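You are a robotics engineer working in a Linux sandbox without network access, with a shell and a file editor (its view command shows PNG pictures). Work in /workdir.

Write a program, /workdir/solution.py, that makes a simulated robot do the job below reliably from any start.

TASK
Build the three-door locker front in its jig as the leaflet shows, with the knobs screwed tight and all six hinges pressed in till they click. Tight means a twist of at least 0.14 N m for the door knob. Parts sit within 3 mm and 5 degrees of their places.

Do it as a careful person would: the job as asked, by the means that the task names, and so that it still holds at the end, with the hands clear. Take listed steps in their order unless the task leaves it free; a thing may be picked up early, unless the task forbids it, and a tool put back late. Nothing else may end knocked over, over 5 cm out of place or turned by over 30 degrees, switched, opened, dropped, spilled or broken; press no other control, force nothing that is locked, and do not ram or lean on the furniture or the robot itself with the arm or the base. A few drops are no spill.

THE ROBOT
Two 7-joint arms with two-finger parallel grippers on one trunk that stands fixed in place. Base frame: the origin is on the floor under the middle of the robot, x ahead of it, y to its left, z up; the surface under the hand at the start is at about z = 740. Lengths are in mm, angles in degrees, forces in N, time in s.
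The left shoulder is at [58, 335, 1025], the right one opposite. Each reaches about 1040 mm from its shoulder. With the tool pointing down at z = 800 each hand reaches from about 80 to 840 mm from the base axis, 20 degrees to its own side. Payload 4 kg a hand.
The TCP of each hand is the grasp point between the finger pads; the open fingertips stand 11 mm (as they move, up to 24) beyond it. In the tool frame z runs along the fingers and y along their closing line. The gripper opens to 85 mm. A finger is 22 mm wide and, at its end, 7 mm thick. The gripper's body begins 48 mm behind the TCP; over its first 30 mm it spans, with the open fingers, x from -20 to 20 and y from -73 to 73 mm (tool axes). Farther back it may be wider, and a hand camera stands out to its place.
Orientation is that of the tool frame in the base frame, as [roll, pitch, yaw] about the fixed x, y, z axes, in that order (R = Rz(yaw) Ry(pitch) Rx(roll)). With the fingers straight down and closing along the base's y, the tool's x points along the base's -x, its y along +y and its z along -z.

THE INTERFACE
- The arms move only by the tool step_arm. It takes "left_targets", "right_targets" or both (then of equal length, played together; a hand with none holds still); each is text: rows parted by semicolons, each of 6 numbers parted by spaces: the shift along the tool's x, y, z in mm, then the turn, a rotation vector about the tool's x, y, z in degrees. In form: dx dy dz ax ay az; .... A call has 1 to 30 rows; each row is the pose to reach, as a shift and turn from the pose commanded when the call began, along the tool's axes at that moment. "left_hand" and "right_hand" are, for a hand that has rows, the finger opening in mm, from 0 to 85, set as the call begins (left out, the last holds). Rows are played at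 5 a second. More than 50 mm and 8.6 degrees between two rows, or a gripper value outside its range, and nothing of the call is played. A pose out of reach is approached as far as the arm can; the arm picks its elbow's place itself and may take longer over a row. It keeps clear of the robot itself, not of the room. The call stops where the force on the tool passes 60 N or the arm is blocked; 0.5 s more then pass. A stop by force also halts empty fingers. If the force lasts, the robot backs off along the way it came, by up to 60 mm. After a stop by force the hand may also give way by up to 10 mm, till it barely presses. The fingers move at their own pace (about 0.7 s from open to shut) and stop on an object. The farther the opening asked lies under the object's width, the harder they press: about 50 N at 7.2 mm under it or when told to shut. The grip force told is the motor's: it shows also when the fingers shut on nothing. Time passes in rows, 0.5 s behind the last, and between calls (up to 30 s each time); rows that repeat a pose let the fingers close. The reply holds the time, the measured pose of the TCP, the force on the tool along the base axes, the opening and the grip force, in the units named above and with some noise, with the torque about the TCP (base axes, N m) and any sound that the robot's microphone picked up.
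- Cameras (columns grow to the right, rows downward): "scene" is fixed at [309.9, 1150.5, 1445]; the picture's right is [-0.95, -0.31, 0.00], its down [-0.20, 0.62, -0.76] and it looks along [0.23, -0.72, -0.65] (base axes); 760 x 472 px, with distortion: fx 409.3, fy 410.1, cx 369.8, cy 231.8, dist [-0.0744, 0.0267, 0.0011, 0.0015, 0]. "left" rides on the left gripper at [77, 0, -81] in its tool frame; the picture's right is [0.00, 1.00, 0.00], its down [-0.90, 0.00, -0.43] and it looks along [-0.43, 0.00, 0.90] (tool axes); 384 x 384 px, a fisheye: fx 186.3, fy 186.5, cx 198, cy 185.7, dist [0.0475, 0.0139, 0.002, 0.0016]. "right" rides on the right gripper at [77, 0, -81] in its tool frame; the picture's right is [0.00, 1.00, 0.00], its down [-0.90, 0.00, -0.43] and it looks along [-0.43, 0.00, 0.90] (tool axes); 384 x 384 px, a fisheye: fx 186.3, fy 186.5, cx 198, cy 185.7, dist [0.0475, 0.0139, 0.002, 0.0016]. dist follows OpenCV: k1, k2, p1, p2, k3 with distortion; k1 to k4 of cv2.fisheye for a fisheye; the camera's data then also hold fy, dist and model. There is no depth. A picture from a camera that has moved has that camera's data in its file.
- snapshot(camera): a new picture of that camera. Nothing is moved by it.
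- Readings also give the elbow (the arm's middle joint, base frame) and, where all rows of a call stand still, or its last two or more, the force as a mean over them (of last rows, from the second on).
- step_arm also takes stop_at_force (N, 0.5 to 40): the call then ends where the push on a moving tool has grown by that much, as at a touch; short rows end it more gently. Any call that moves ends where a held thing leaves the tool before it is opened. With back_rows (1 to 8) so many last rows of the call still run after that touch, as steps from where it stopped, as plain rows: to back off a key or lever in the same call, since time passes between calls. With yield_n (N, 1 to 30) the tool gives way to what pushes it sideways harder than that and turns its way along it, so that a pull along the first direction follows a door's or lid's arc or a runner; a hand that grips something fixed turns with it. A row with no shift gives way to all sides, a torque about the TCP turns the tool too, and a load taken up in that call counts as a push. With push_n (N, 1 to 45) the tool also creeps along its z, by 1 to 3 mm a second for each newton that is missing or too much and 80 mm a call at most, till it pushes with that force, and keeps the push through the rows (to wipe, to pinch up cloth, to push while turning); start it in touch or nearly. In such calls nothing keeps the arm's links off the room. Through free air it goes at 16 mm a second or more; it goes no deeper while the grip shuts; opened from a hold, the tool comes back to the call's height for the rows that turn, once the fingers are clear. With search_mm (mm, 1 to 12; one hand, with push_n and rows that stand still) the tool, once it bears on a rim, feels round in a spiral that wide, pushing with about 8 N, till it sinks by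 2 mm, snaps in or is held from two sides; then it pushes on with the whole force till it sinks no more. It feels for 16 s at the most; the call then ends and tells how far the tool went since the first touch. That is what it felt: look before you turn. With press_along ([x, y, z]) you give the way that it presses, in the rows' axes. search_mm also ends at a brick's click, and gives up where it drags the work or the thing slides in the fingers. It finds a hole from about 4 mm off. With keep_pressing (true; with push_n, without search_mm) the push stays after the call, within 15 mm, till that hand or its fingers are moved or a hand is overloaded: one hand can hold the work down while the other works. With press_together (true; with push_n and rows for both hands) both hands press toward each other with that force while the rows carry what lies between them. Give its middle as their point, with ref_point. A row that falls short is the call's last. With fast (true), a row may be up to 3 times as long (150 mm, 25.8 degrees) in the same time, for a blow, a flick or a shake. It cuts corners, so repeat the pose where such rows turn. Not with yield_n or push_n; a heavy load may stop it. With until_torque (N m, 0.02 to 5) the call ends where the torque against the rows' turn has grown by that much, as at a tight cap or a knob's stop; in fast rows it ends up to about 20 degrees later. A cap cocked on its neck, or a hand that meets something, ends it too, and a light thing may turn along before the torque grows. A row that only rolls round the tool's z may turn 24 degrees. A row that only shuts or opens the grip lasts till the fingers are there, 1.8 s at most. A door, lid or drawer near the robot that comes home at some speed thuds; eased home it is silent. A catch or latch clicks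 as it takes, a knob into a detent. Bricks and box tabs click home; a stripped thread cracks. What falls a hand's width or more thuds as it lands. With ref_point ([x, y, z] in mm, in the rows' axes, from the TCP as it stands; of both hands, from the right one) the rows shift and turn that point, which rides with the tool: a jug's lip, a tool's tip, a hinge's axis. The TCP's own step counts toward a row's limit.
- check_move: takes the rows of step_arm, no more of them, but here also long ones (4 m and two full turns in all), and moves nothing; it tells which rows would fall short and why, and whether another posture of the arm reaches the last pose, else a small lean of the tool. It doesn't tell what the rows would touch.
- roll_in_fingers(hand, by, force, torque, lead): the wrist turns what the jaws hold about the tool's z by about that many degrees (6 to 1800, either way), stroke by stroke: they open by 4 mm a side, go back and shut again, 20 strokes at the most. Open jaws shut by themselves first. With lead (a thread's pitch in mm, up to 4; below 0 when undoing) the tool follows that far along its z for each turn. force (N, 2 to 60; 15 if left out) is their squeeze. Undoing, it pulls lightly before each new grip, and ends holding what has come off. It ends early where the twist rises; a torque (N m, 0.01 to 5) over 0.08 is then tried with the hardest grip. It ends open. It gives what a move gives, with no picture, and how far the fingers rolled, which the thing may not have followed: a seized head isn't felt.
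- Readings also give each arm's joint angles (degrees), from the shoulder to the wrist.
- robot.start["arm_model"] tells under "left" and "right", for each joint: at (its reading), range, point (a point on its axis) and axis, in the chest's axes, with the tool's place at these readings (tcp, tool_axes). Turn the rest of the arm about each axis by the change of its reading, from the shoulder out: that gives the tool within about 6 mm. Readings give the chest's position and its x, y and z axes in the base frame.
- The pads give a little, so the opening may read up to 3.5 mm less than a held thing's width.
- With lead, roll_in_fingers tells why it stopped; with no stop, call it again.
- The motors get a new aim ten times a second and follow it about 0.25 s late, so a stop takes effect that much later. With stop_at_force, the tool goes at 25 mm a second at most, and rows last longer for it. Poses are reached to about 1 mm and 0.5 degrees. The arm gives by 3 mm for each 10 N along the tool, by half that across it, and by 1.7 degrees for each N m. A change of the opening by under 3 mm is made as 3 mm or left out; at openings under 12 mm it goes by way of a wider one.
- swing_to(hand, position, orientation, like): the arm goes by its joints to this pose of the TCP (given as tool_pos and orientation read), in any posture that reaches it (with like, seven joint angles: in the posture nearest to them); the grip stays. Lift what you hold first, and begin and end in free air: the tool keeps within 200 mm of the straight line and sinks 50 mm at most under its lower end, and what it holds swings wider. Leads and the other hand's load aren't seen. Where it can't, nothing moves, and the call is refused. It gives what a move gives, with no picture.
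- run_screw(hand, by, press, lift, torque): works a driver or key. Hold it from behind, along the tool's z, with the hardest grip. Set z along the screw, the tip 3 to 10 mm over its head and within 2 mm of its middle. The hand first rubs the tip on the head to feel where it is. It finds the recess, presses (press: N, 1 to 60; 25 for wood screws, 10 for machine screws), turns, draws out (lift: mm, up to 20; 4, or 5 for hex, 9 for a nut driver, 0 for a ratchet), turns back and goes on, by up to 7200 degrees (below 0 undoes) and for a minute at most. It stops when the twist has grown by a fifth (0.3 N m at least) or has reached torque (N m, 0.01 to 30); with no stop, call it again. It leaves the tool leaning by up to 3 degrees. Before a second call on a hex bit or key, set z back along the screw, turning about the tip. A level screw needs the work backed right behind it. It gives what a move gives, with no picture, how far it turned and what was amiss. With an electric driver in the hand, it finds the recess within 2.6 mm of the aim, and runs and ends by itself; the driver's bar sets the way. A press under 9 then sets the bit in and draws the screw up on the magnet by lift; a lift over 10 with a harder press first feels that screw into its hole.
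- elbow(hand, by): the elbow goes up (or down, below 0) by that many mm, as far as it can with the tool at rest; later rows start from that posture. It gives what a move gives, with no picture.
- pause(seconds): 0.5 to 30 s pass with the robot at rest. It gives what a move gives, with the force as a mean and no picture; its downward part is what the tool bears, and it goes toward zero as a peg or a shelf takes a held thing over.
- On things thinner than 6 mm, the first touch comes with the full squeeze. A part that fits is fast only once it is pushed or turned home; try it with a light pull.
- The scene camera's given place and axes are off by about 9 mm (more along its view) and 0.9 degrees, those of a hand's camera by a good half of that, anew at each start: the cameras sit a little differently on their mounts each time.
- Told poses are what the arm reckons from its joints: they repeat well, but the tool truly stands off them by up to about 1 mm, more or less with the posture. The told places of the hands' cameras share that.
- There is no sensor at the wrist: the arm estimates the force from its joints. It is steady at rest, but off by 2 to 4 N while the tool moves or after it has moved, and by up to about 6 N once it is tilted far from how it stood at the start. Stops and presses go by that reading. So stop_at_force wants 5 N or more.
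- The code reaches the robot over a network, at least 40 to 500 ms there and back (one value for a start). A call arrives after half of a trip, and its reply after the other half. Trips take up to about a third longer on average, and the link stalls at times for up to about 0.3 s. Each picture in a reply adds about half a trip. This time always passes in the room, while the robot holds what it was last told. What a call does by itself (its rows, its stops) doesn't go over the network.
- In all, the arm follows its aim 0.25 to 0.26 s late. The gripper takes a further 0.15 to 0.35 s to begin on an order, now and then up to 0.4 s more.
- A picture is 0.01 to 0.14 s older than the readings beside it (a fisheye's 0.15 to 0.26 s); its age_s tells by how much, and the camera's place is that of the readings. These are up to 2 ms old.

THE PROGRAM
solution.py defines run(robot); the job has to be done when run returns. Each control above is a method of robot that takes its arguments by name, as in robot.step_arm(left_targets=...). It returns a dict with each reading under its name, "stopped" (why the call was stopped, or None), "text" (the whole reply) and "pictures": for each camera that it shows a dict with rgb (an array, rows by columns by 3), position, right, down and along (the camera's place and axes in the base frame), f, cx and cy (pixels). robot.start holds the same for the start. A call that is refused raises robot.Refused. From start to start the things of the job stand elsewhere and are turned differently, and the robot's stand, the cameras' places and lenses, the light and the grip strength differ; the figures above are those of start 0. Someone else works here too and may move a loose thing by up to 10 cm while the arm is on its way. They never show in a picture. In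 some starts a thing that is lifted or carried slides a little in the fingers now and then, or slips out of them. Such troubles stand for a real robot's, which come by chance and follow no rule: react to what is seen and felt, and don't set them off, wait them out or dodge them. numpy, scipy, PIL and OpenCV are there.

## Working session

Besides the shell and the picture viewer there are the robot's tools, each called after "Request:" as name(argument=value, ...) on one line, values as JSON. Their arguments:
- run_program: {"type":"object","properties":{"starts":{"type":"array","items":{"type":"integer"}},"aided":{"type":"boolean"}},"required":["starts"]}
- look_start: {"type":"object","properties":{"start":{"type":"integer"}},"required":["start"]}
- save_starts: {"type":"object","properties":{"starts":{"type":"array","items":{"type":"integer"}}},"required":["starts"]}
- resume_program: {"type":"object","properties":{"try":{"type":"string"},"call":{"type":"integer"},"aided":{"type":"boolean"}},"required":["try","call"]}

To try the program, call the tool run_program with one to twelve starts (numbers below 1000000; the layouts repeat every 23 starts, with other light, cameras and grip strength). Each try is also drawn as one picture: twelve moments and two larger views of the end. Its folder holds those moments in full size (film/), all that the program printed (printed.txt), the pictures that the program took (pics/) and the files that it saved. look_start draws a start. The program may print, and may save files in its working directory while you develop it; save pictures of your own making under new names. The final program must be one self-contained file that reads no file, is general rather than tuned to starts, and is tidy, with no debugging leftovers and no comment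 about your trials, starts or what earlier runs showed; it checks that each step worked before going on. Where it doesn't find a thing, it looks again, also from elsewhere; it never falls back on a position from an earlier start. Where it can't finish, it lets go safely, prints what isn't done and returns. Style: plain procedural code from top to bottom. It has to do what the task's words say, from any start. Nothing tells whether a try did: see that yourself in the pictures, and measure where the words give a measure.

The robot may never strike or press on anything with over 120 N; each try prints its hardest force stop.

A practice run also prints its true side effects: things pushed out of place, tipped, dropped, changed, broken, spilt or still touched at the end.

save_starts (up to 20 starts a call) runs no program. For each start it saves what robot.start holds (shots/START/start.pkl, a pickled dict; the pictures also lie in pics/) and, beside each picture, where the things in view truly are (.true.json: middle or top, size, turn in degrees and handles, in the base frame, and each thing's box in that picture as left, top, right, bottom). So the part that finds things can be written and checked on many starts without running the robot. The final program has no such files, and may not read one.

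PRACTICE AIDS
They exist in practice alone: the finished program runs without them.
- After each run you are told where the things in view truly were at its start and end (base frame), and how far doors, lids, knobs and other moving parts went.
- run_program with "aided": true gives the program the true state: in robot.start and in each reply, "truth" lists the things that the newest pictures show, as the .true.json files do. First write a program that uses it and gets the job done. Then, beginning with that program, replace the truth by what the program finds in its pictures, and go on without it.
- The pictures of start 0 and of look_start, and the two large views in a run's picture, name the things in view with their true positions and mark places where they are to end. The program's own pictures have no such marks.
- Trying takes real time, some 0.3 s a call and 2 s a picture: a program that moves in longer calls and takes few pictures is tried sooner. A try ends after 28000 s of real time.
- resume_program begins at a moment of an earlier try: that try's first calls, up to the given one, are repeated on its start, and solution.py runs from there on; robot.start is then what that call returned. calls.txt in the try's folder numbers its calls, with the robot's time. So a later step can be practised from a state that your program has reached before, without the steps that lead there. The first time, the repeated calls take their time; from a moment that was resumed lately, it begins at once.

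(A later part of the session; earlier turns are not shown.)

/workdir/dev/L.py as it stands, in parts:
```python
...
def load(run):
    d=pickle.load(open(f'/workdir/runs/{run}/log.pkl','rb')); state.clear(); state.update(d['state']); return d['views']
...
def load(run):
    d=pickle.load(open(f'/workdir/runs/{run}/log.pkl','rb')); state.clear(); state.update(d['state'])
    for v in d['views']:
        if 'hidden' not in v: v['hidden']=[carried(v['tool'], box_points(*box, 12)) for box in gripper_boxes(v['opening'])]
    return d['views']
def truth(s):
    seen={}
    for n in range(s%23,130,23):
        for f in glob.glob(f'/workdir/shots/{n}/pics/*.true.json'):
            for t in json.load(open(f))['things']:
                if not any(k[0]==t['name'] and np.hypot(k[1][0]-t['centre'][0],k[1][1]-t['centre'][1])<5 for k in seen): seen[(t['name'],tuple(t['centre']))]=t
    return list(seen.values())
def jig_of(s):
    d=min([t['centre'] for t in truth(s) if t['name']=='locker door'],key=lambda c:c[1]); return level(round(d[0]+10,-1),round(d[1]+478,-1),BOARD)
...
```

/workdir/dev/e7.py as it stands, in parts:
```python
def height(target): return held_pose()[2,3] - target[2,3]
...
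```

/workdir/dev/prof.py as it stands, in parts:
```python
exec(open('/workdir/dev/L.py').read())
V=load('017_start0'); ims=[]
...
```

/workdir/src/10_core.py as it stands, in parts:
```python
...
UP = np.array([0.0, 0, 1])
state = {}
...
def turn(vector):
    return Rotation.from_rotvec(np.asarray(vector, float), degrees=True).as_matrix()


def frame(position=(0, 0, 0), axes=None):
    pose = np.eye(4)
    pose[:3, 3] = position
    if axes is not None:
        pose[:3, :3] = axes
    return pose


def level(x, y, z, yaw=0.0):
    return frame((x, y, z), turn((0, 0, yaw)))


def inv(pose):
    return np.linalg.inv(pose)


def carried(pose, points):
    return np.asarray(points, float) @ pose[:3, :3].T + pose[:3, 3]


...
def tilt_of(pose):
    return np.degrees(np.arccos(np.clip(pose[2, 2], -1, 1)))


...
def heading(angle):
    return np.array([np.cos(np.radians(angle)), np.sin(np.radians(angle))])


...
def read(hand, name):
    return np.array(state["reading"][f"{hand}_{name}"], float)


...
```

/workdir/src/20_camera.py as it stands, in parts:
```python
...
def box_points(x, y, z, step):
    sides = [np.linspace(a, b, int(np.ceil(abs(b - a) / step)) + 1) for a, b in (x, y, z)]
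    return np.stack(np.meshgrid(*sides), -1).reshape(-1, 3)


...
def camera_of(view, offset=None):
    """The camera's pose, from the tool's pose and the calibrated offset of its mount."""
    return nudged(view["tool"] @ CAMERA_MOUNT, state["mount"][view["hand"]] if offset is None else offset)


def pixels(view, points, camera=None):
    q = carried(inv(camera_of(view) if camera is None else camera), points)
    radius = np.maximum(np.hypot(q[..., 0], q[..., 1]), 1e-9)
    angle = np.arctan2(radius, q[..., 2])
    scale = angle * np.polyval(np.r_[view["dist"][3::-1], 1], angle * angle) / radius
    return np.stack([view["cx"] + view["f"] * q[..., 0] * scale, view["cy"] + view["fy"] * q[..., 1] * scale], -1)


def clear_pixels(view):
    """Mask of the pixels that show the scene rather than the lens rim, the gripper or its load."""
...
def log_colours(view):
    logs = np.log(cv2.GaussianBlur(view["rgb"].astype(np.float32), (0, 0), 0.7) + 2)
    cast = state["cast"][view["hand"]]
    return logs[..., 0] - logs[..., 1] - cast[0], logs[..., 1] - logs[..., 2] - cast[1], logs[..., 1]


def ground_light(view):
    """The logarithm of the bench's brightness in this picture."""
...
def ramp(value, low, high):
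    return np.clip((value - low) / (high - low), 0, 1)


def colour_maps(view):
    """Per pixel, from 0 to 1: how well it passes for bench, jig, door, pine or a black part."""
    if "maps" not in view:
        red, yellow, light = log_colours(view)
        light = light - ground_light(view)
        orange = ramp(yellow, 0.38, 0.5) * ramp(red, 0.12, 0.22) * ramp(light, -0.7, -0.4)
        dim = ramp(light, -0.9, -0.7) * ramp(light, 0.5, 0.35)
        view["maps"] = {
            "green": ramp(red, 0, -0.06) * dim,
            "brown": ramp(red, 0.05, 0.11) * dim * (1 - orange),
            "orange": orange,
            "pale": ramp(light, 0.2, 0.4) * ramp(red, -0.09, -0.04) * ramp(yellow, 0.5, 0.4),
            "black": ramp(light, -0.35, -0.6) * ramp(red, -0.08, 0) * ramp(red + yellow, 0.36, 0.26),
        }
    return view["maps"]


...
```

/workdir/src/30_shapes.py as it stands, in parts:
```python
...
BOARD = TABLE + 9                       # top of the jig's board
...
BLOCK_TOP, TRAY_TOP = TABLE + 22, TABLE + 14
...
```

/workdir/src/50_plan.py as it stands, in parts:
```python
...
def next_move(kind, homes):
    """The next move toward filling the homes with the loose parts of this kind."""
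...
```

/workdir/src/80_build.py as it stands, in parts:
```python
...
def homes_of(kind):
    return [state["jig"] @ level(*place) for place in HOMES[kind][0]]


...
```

View /workdir/m.png

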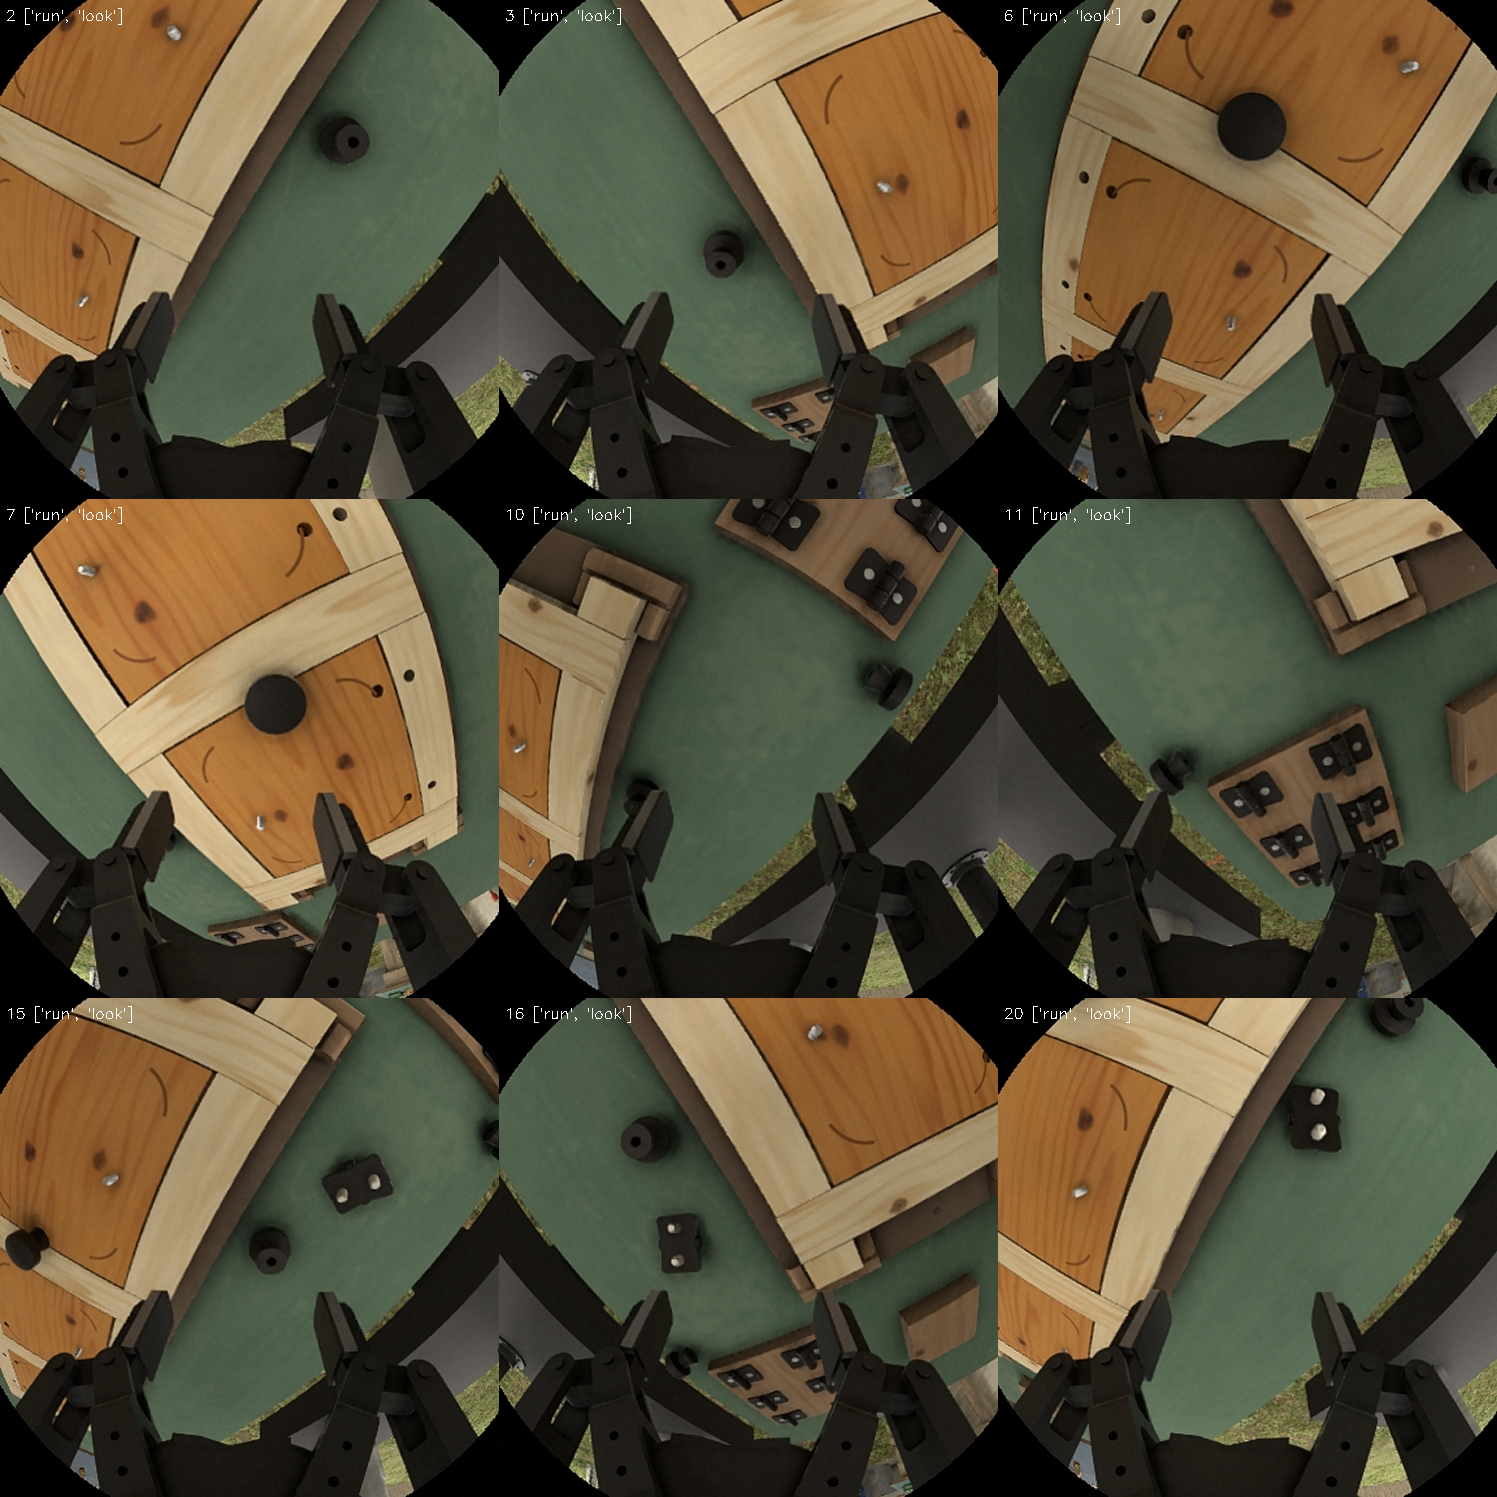

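```bash
cd /workdir; cat > dev/zoom.py <<'E'
"zoom.py RUN  n:x:y:z ... : zoomed crops facing the camera"
exec(open('/workdir/dev/L.py').read())
V=load(sys.argv[1]); ims=[]
for a in sys.argv[2:]:
    n,*p=map(float,a.split(':')); v=V[int(n)]; p=np.array(p)
    C=camera_of(v)[:3,3]; z=p-C; z/=np.linalg.norm(z); x=np.cross(z,UP); x/=np.linalg.norm(x); y=np.cross(z,x)
    u,w=np.meshgrid(np.arange(-35,35,.28),np.arange(-35,35,.28)); m=pixels(v,p+u[...,None]*x+w[...,None]*y).astype(np.float32)
    im=cv2.remap(v['rgb'],m[...,0],m[...,1],cv2.INTER_CUBIC)[:,:,::-1]; im=(255*(im/255)**.6).astype(np.uint8).copy(); cv2.putText(im,f'{int(n)} {np.degrees(np.arcsin(-z[2])):.0f}',(5,15),0,0.5,(255,255,255),1); ims.append(im)
while len(ims)%5 and len(ims)>5: ims.append(ims[0]*0)
cv2.imwrite('/workdir/m.png',np.vstack([np.hstack(ims[i:i+5]) for i in range(0,len(ims),5)]))
E
python3 dev/zoom.py 018_start0 25:321:79:749 26:321:79:749 24:321:79:749 30:552:-113:750 31:552:-113:750 9:284:-109:753 10:284:-109:753 12:284:-109:753 13:284:-109:753 2:393:65:753
```

```text
(no output)
```

View /workdir/m.png

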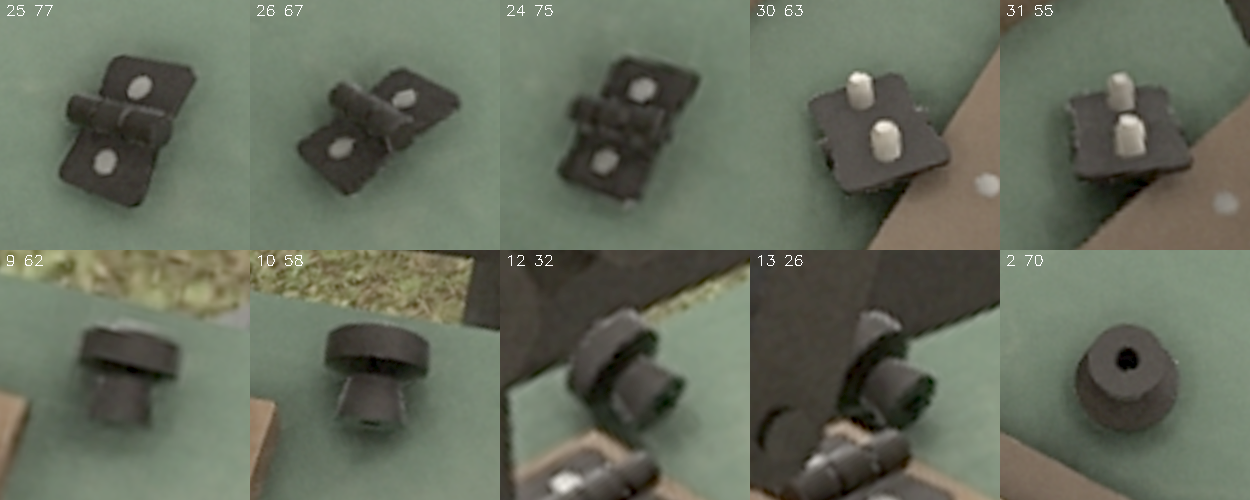

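```bash
cd /workdir; cp -r src dev/src_017; cat >> src/30_shapes.py <<'E'


def rings(*sections, x=0.0):
    """Points on level circles, each given by its radius and its height."""
    return np.array([(x + r * a, r * b, z) for r, z in sections for a, b in heading(np.arange(0, 360, 24)).T])


# The small parts as convex pieces from the foot up, black (1) or bright (0), and the turns from
# upright in which they come to rest after a fall.
PIECES = {
    "knob": [(rings((9.5, -20), (7, -3)), 1), (rings((15, -3), (15, 5), (11, 6)), 1)],
    "hinge": [*[(rings((2.5, -11), (3.3, -9), (3.3, -2), x=x), 0) for x in (-11.5, 11.5)],
              (np.vstack([box_points((-x, x), (-y, y), (-2, 0), 50) for x, y in ((21, 13), (19, 15))]), 1),
              *[(rings((3.3, 0), x=x), 0) for x in (-11.5, 11.5)],
              (rings((4, -16), (4, 16))[:, (0, 2, 1)] + 4 * UP, 1)],
}
RESTS = {"knob": ((0, 0, 0), (0, 75, 0), (0, 180, 0)), "hinge": ((0, 0, 0), (33, 0, 0), (88, 0, 0), (0, 160, 0))}
E
cat > src/45_tumbled.py <<'E'


# --------------------------------------------------------------------- small parts in any pose

def lowest(kind, pose):
    return min(carried(pose, points)[:, 2].min() for points, _ in PIECES[kind])


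def likeness(views, kind, pose):
    """How well a small part at this pose matches the black in the views, from 0 to 1."""
    common, total = 0.0, 1.0
    for view in views:
        camera = camera_of(view)
        centre = pixels(view, pose[:3, 3], camera).round()
        drawn = np.zeros((101, 101), np.uint8)
        for points, black in PIECES[kind][::1 if carried(inv(pose), camera[:3, 3])[2] > 0 else -1]:
            outline = cv2.convexHull(((pixels(view, carried(pose, points), camera) - centre + 50) * 16).astype(np.int32))
            cv2.fillConvexPoly(drawn, outline, 255 * black, cv2.LINE_AA, 4)
        seen, clear = (cv2.getRectSubPix(image, drawn.shape, centre) for image in (colour_maps(view)["black"], clear_pixels(view)))
        near = (cv2.dilate(drawn, np.ones((11, 11))) > 0) & (clear > 0)
        drawn, seen = cv2.GaussianBlur(drawn, (0, 0), 0.7)[near] / 255, seen[near]
        common, total = common + np.minimum(drawn, seen).sum(), total + np.maximum(drawn, seen).sum()
    return common / total


def match(views, kind, pose, sizes, axes=range(6)):
    """Shifts and turns a small part along the base's axes, in ever smaller steps, to fit the views."""
    best = likeness(views, kind, pose)
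    for size in sizes:
        before = -1
        while best > before + 0.002:
            before = best
            for axis, sign in product(axes, (1, -1)):
                step = np.eye(6)[axis] * sign * size
                trial = frame(pose[:3, 3] + step[:3], turn(4 * step[3:]) @ pose[:3, :3])
                pose, best = max((pose, best), (trial, likeness(views, kind, trial)), key=lambda result: result[1])
    return pose, best


def match_any_rest(views, kind, rough):
    """The pose of a small part that may have tumbled, from views of several sides."""
    place = match(views, kind, rough, (8, 4, 2), (0, 1, 2))[0][:3, 3]
    results = []
    for rest in RESTS[kind]:
        poses = [frame(place, turn((0, 0, yaw)) @ turn(rest)) for yaw in range(0, 360, 30)]
        poses = poses[:1] if kind == "knob" and rest[1] != 75 else poses
        tried = sorted((match(views, kind, pose, (4,), (0, 1, 2)) for pose in poses), key=lambda result: -result[1])
        results += [match(views, kind, pose, (2, 1), (0, 1, 2, 5)) for pose, _ in tried[:3]]
    results.sort(key=lambda result: -result[1])
    return max((match(views, kind, pose, (2, 1, 0.5)) for pose, _ in results[:3]), key=lambda result: result[1])
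E
cat > dev/t2.py <<'E'
exec(open('/workdir/dev/L.py').read())
import time
V=load('018_start0'); ims=[]
cases=[('knob',(393,65,753),(2,15,16)),('knob',(556,141,780),(6,7,15)),('knob',(284,-109,753),(9,10,16)),('hinge',(321,79,749),(24,25,26)),('hinge',(552,-113,750),(29,30,31)),('hinge',(385,5,749),(14,15,16)),('hinge',(399,-156,755),(10,11,22))]
for kind,p,ns in cases:
    vs=[V[n] for n in ns]; t=time.time()
    pose,s=match_any_rest(vs,kind,level(*(np.array(p)+(4,-3,6))))
    print(kind,p,pose[:3,3],'tilt %.0f'%tilt_of(pose),'axes z',pose[2,:3],'low %.1f'%lowest(kind,pose),'s %.2f'%s,'%.1fs'%(time.time()-t))
    col=[]
    for v in vs:
        c=pixels(v,pose[:3,3]).round(); im=cv2.resize(cv2.getRectSubPix(v['rgb'][:,:,::-1].copy(),(71,71),c),None,fx=2.5,fy=2.5,interpolation=cv2.INTER_CUBIC)
        for pts,b in PIECES[kind]: cv2.polylines(im,[cv2.convexHull((((pixels(v,carried(pose,pts))-c+35.5)*2.5-.5)*16).astype(np.int32))],True,(0,255,255),1,cv2.LINE_AA,4)
        col.append(im)
    ims.append(np.vstack(col))
cv2.imwrite('m.png',np.hstack(ims))
E
python3 dev/t2.py
```

```text
Traceback (most recent call last):
  File "/workdir/dev/t2.py", line 7, in <module>
    pose,s=match_any_rest(vs,kind,level(*(np.array(p)+(4,-3,6))))
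           ~~~~~~~~~~~~~~^^^^^^^^^^^^^^^^^^^^^^^^^^^^^^^^^^^^^^^^
  File "all.py", line 741, in match_any_rest
  File "all.py", line 727, in match
  File "all.py", line 718, in likeness
  File "all.py", line 718, in <genexpr>
cv2.error: OpenCV(4.12.0) /io/opencv/modules/imgproc/src/samplers.cpp:420: error: (-210:Unsupported format or combination of formats) Unsupported combination of input and output formats in function 'getRectSubPix'
```

View /workdir/m.png

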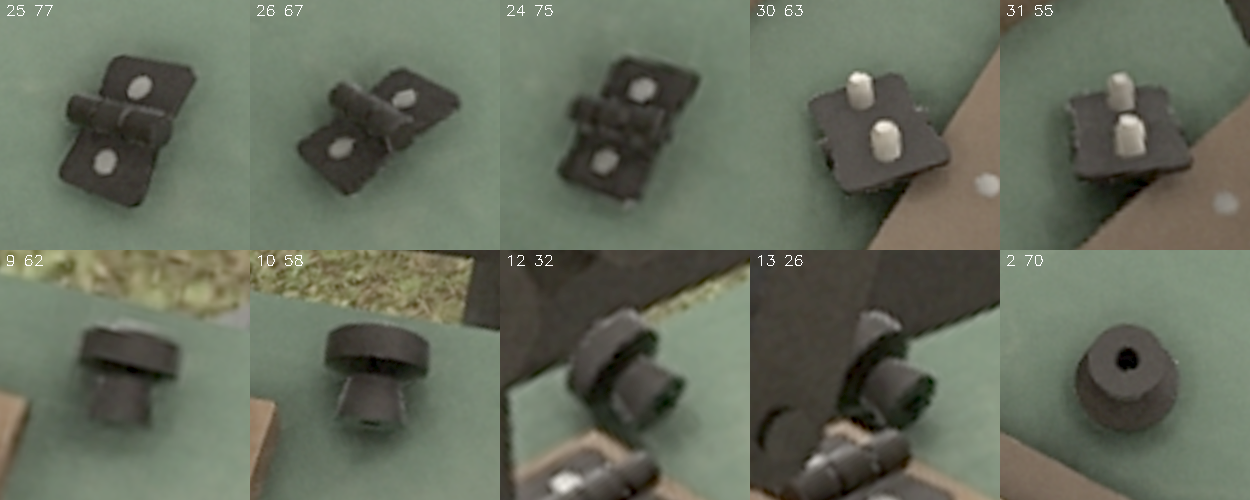

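```bash
cd /workdir; sed -i 's/"black": ramp(light, -0.35, -0.6) \* ramp(red, -0.08, 0) \* ramp(red + yellow, 0.36, 0.26),/"black": np.float32(ramp(light, -0.35, -0.6) * ramp(red, -0.08, 0) * ramp(red + yellow, 0.36, 0.26)),/' src/20_camera.py; python3 dev/t2.py
```

```text
knob (393, 65, 753) [391.   66.5 745.5] tilt 21 axes z [-0.28  0.24  0.93] low 723.4 s 0.73 0.4s
knob (556, 141, 780) [555. 141. 778.] tilt 170 axes z [ 0.17  0.04 -0.98] low 770.2 s 0.69 0.4s
knob (284, -109, 753) [ 271.5 -111.   749. ] tilt 55 axes z [-0.81 -0.13  0.57] low 729.9 s 0.64 0.4s
hinge (321, 79, 749) [319.  77. 742.] tilt 43 axes z [-0.02  0.68  0.73] low 730.0 s 0.79 1.7s
hinge (552, -113, 750) [ 550. -114.  742.] tilt 154 axes z [-0.43 -0.01 -0.9 ] low 732.8 s 0.81 1.7s
hinge (385, 5, 749) [364.5  -5.5 742. ] tilt 156 axes z [-0.37  0.17 -0.91] low 731.7 s 0.85 1.5s
hinge (399, -156, 755) [ 399.5 -156.5  755.5] tilt 20 axes z [ 0.04 -0.34  0.94] low 743.9 s 0.67 1.4s
```

```bash
cd /workdir; cat > dev/t3.py <<'E'
exec(open('/workdir/dev/L.py').read())
V=load('018_start0'); ims=[]
for n,p in ((2,(393,65,753)),(6,(556,141,780)),(10,(284,-109,753)),(25,(321,79,749)),(30,(552,-113,750)),(22,(399,-156,755))):
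    v=V[n]; c=pixels(v,np.array(p,float)).round(); r,y,l=log_colours(v); l=l-ground_light(v)
    crop=lambda a:cv2.resize(cv2.getRectSubPix(a,(71,71),c),None,fx=2.8,fy=2.8,interpolation=cv2.INTER_NEAREST)
    g=lambda a:cv2.cvtColor(crop((255*np.clip(a,0,1)).astype(np.uint8)),8)
    ims.append(np.vstack([crop(v['rgb'][:,:,::-1].copy()),g(colour_maps(v)['black']),g((l+1.5)/2),g((r+.3)/.6)]))
cv2.imwrite('m.png',np.hstack(ims))
E
python3 dev/t3.py
```

```text
(no output)
```

View /workdir/m.png

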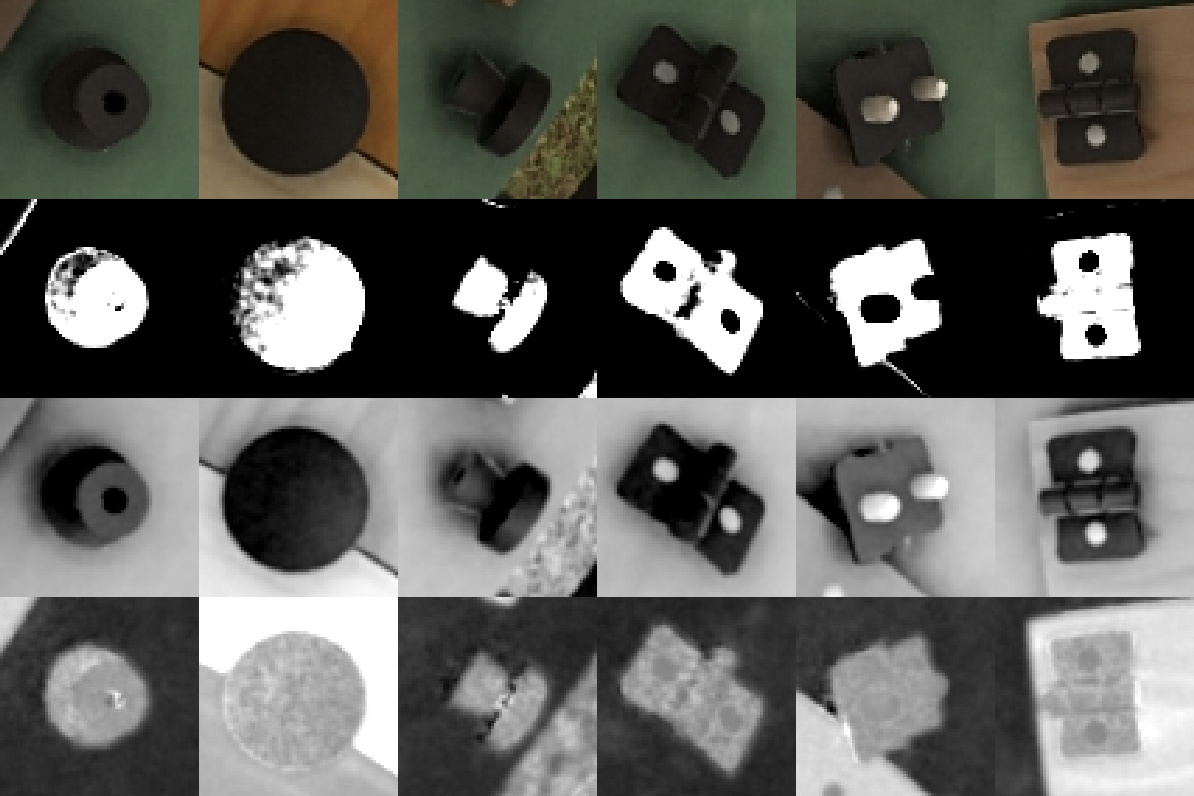

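```bash
cd /workdir; python3 - <<'E'
s=open('src/20_camera.py').read()
s=s.replace('''        dim = ramp(light, -0.9, -0.7) * ramp(light, 0.5, 0.35)
''','''        dim = ramp(light, -0.9, -0.7) * ramp(light, 0.5, 0.35)
        neutral = ramp(red, -0.13, -0.07) * ramp(red + yellow + np.minimum(light + 0.85, 0) / 2, 0.37, 0.3)
''').replace('np.float32(ramp(light, -0.35, -0.6) * ramp(red, -0.08, 0) * ramp(red + yellow, 0.36, 0.26))','np.float32(ramp(light, -0.25, -0.5) * neutral)')
open('src/20_camera.py','w').write(s)
s=open('src/45_tumbled.py').read()
s=s.replace('''        drawn = np.zeros((101, 101), np.uint8)
''','''        drawn = np.zeros((303, 303), np.uint8)
''').replace('''- centre + 50) * 16).astype(np.int32))
            cv2.fillConvexPoly(drawn, outline, 255 * black, cv2.LINE_AA, 4)
''','''- centre) * 3 + 151.5).astype(np.int32))
            cv2.fillConvexPoly(drawn, outline, 255 * black)
        drawn = cv2.resize(drawn, (101, 101), interpolation=cv2.INTER_AREA)
''').replace("cv2.convexHull(((pixels","cv2.convexHull(((pixels")
open('src/45_tumbled.py','w').write(s)
E
python3 dev/t2.py; cp m.png m2.png; python3 dev/t3.py; python3 -c "
import cv2,numpy as np
a=cv2.imread('/workdir/m2.png');b=cv2.imread('/workdir/m.png')[199:398];w=max(a.shape[1],b.shape[1]);p=lambda i:np.pad(i,((0,0),(0,w-i.shape[1]),(0,0)));cv2.imwrite('/workdir/m.png',np.vstack([p(a),p(b)]))"
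```

```text
knob (393, 65, 753) [393.  66. 750.] tilt 24 axes z [-0.38 -0.12  0.92] low 727.9 s 0.92 0.5s
knob (556, 141, 780) [556. 142. 783.] tilt 0 axes z [0. 0. 1.] low 763.0 s 0.84 0.4s
knob (284, -109, 753) [ 275.5 -110.5  753. ] tilt 61 axes z [-0.87 -0.05  0.48] low 735.1 s 0.80 0.4s
hinge (321, 79, 749) [320.5  78.  747. ] tilt 37 axes z [-0.01  0.6   0.8 ] low 736.3 s 0.89 1.8s
hinge (552, -113, 750) [ 550. -114.  742.] tilt 160 axes z [-0.34  0.   -0.94] low 734.2 s 0.81 1.6s
hinge (385, 5, 749) [368.5  -4.5 750. ] tilt 155 axes z [-0.42  0.07 -0.91] low 740.3 s 0.88 1.8s
hinge (399, -156, 755) [ 399.5 -156.   756. ] tilt 10 axes z [-0.03  0.17  0.98] low 744.3 s 0.86 1.5s
```

View /workdir/m.png

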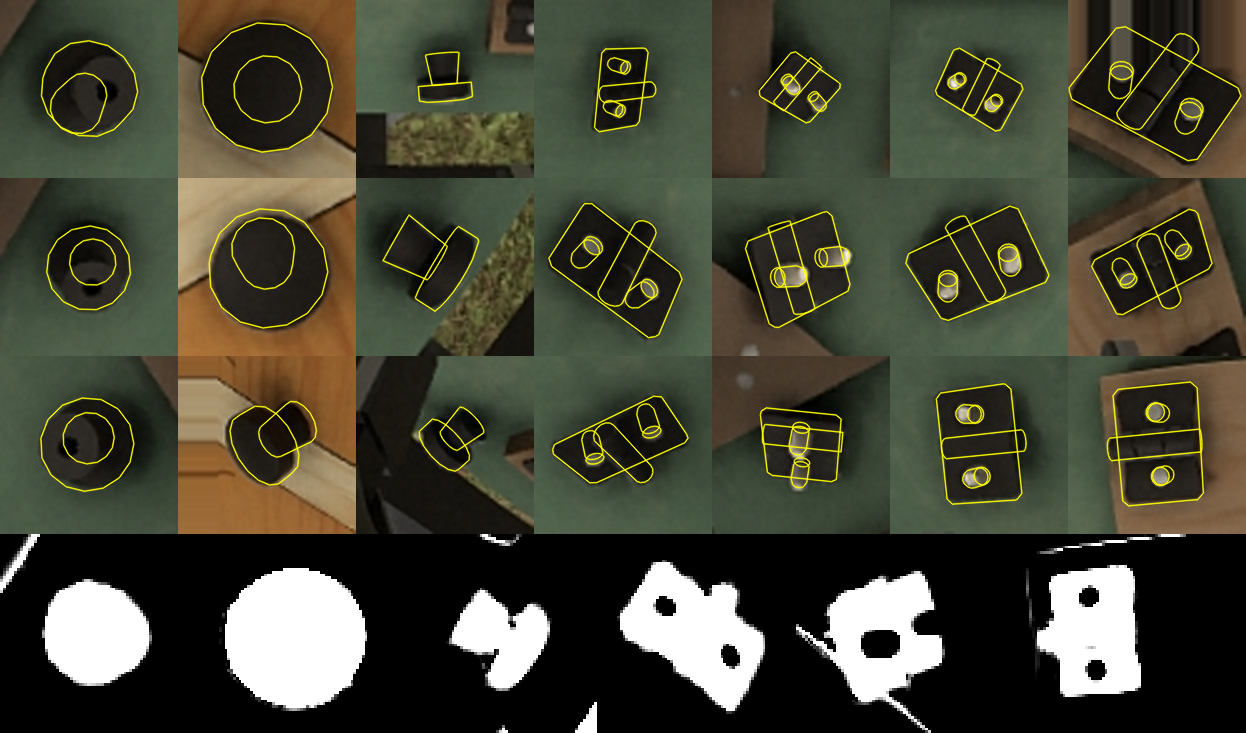

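```bash
cd /workdir; cat > dev/t4.py <<'E'
exec(open('/workdir/dev/L.py').read())
for s in range(23):
    T=truth(s); J=jig_of(s)[:2,3]
    h=np.array([t['centre'][:2] for t in T if 'hinge' in t['name']]); k=np.array([t['centre'][:2] for t in T if 'knob' in t['name']])
    print(s,J,'hinges',len(h),(h.min(0)-J,h.max(0)-J) if len(h) else '', 'knobs',(k-J).tolist())
note=lambda *a:None
for jx in (500,550,600,650):
  o=''
  for jy in (160,210,260,310,360):
    state.clear(); state.update(jig=level(jx,jy,BOARD),parts=[],fixtures=[])
    for kind in ('plain rail','drilled rail','stile','door','knob'):
        for hm in homes_of(kind): state['parts'].append(dict(kind=kind,pose=hm,placed=True))
    state['fixtures'].append((level(jx-188,jy-478,TRAY_TOP),(126,164)))
    for x in (-225,-151):
        for y in (-540,-478,-416): state['parts'].append(dict(kind='hinge',pose=level(jx+x,jy+y,756),placed=False))
    homes=homes_of('hinge'); o+=f' | {jx},{jy}:'
    for _ in range(12):
        if not homes: break
        try: m=next_move('hinge',homes)
        except Trouble: o+=f' FAIL{len(homes)}'; break
        o+=f" {m['hand'][0].upper()}{m['grip']['cost']:.0f}"+('' if m['how']=='fit' else m['how'][0]); m['part']['pose']=m['target']
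        if m['how']=='fit': m['part']['placed']=True; homes=[h for h in homes if h is not m['home']]
  print(o)
E
python3 dev/t4.py
```

```text
0 [550. 260.] hinges 4 (array([-225., -540.]), array([-151., -416.])) knobs [[216.0, -420.0], [212.0, -357.0], [112.0, -583.0]]
1 [500. 310.] hinges 4 (array([-225., -540.]), array([-151., -416.])) knobs [[187.0, -438.0], [107.0, -464.0], [161.0, -544.0]]
2 [600. 310.] hinges 4 (array([-225., -540.]), array([-151., -416.])) knobs [[146.0, -392.0], [123.0, -477.0], [117.0, -583.0]]
3 [550. 260.] hinges 4 (array([-225., -540.]), array([-151., -416.])) knobs [[154.0, -310.0], [131.0, -484.0], [163.0, -412.0]]
4 [600. 160.] hinges 4 (array([-225., -540.]), array([-151., -416.])) knobs [[158.0, -337.0], [126.0, -421.0], [168.0, -485.0]]
5 [500. 210.] hinges 4 (array([-225., -540.]), array([-151., -416.])) knobs [[195.0, -432.0], [111.0, -429.0], [131.0, -568.0]]
6 [600. 360.] hinges 4 (array([-225., -540.]), array([-151., -416.])) knobs [[174.0, -446.0], [120.0, -399.0], [-2.0, -600.0]]
7 [600. 260.] hinges 4 (array([-225., -540.]), array([-151., -416.])) knobs [[107.0, -408.0], [119.0, -473.0], [110.0, -570.0]]
8 [550. 310.] hinges 4 (array([-225., -540.]), array([-151., -416.])) knobs [[110.0, -395.0], [106.0, -467.0], [119.0, -584.0]]
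9 [500. 260.] hinges 4 (array([-225., -540.]), array([-151., -416.])) knobs [[128.0, -412.0], [169.0, -506.0], [101.0, -574.0]]
10 [600. 310.] hinges 4 (array([-225., -540.]), array([-151., -416.])) knobs [[-3.0, -366.0], [138.0, -371.0], [127.0, -468.0]]
11 [600. 260.] hinges 4 (array([-225., -540.]), array([-151., -416.])) knobs [[176.0, -445.0], [122.0, -396.0], [132.0, -530.0]]
12 [550. 160.] hinges 4 (array([-225., -540.]), array([-151., -416.])) knobs [[99.0, -378.0], [103.0, -452.0], [199.0, -556.0]]
13 [600. 260.] hinges 4 (array([-225., -540.]), array([-151., -416.])) knobs [[240.0, -322.0], [128.0, -416.0], [70.0, -595.0]]
14 [550. 210.] hinges 4 (array([-225., -540.]), array([-151., -416.])) knobs [[158.0, -344.0], [147.0, -426.0], [123.0, -503.0]]
15 [550. 310.] hinges 4 (array([-225., -540.]), array([-151., -416.])) knobs [[201.0, -434.0], [189.0, -486.0], [197.0, -564.0]]
16 [600. 210.] hinges 4 (array([-225., -540.]), array([-151., -416.])) knobs [[114.0, -378.0], [118.0, -469.0], [111.0, -550.0]]
17 [650. 160.] hinges 4 (array([-225., -540.]), array([-151., -416.])) knobs [[100.0, -405.0], [116.0, -484.0], [84.0, -594.0]]
18 [550. 260.] hinges 4 (array([-225., -540.]), array([-151., -416.])) knobs [[111.0, -414.0], [101.0, -468.0], [112.0, -531.0]]
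19 [550. 260.] hinges 4 (array([-225., -540.]), array([-151., -416.])) knobs [[106.0, -378.0], [101.0, -451.0], [135.0, -550.0]]
20 [500. 210.] hinges 4 (array([-225., -540.]), array([-151., -416.])) knobs [[102.0, -400.0], [118.0, -465.0], [137.0, -541.0]]
21 [550. 260.] hinges 4 (array([-225., -540.]), array([-151., -416.])) knobs [[173.0, -348.0], [116.0, -379.0], [157.0, -434.0]]
22 [500. 160.] hinges 4 (array([-225., -540.]), array([-151., -416.])) knobs [[131.0, -418.0], [126.0, -473.0], [151.0, -559.0]]
 | 500,160: R0 R0 L0 L0 L0 R8 | 500,210: R0 R0 L0 L0 L0 L0 | 500,260: R0 L0 L0 L0 L0 L0 | 500,310: L0 L0 R0 L0 L0 L0 | 500,360: L0 L0 L0 L0 L0 L0
 | 550,160: R0 R0 L0 L0 L0 R6 | 550,210: R0 R0 L0 L0 L0 L0 | 550,260: R0 L0 L0 L0 L0 L0 | 550,310: L0 L0 R0 L0 L0 L0 | 550,360: L0 L0 L0 L0 L0 L0
 | 600,160: R0 R0 L0 L0 L6 R12 | 600,210: R0 L0 L0 L0 L0 R6 | 600,260: R0 L0 L0 L0 L0 L0 | 600,310: L0 L0 L0 L0 L0 L0 | 600,360: L0 L0 L0 L0 L0 L0
 | 650,160: R0 L0 L6 R12 L12 R0r L0 | 650,210: L0 L0 L0 R6 R12 L12 | 650,260: L0 L0 L0 L0 L0 R12 | 650,310: L0 L0 L0 L0 L0 L0 | 650,360: L0 L0 L0 L0 L0 L0
```

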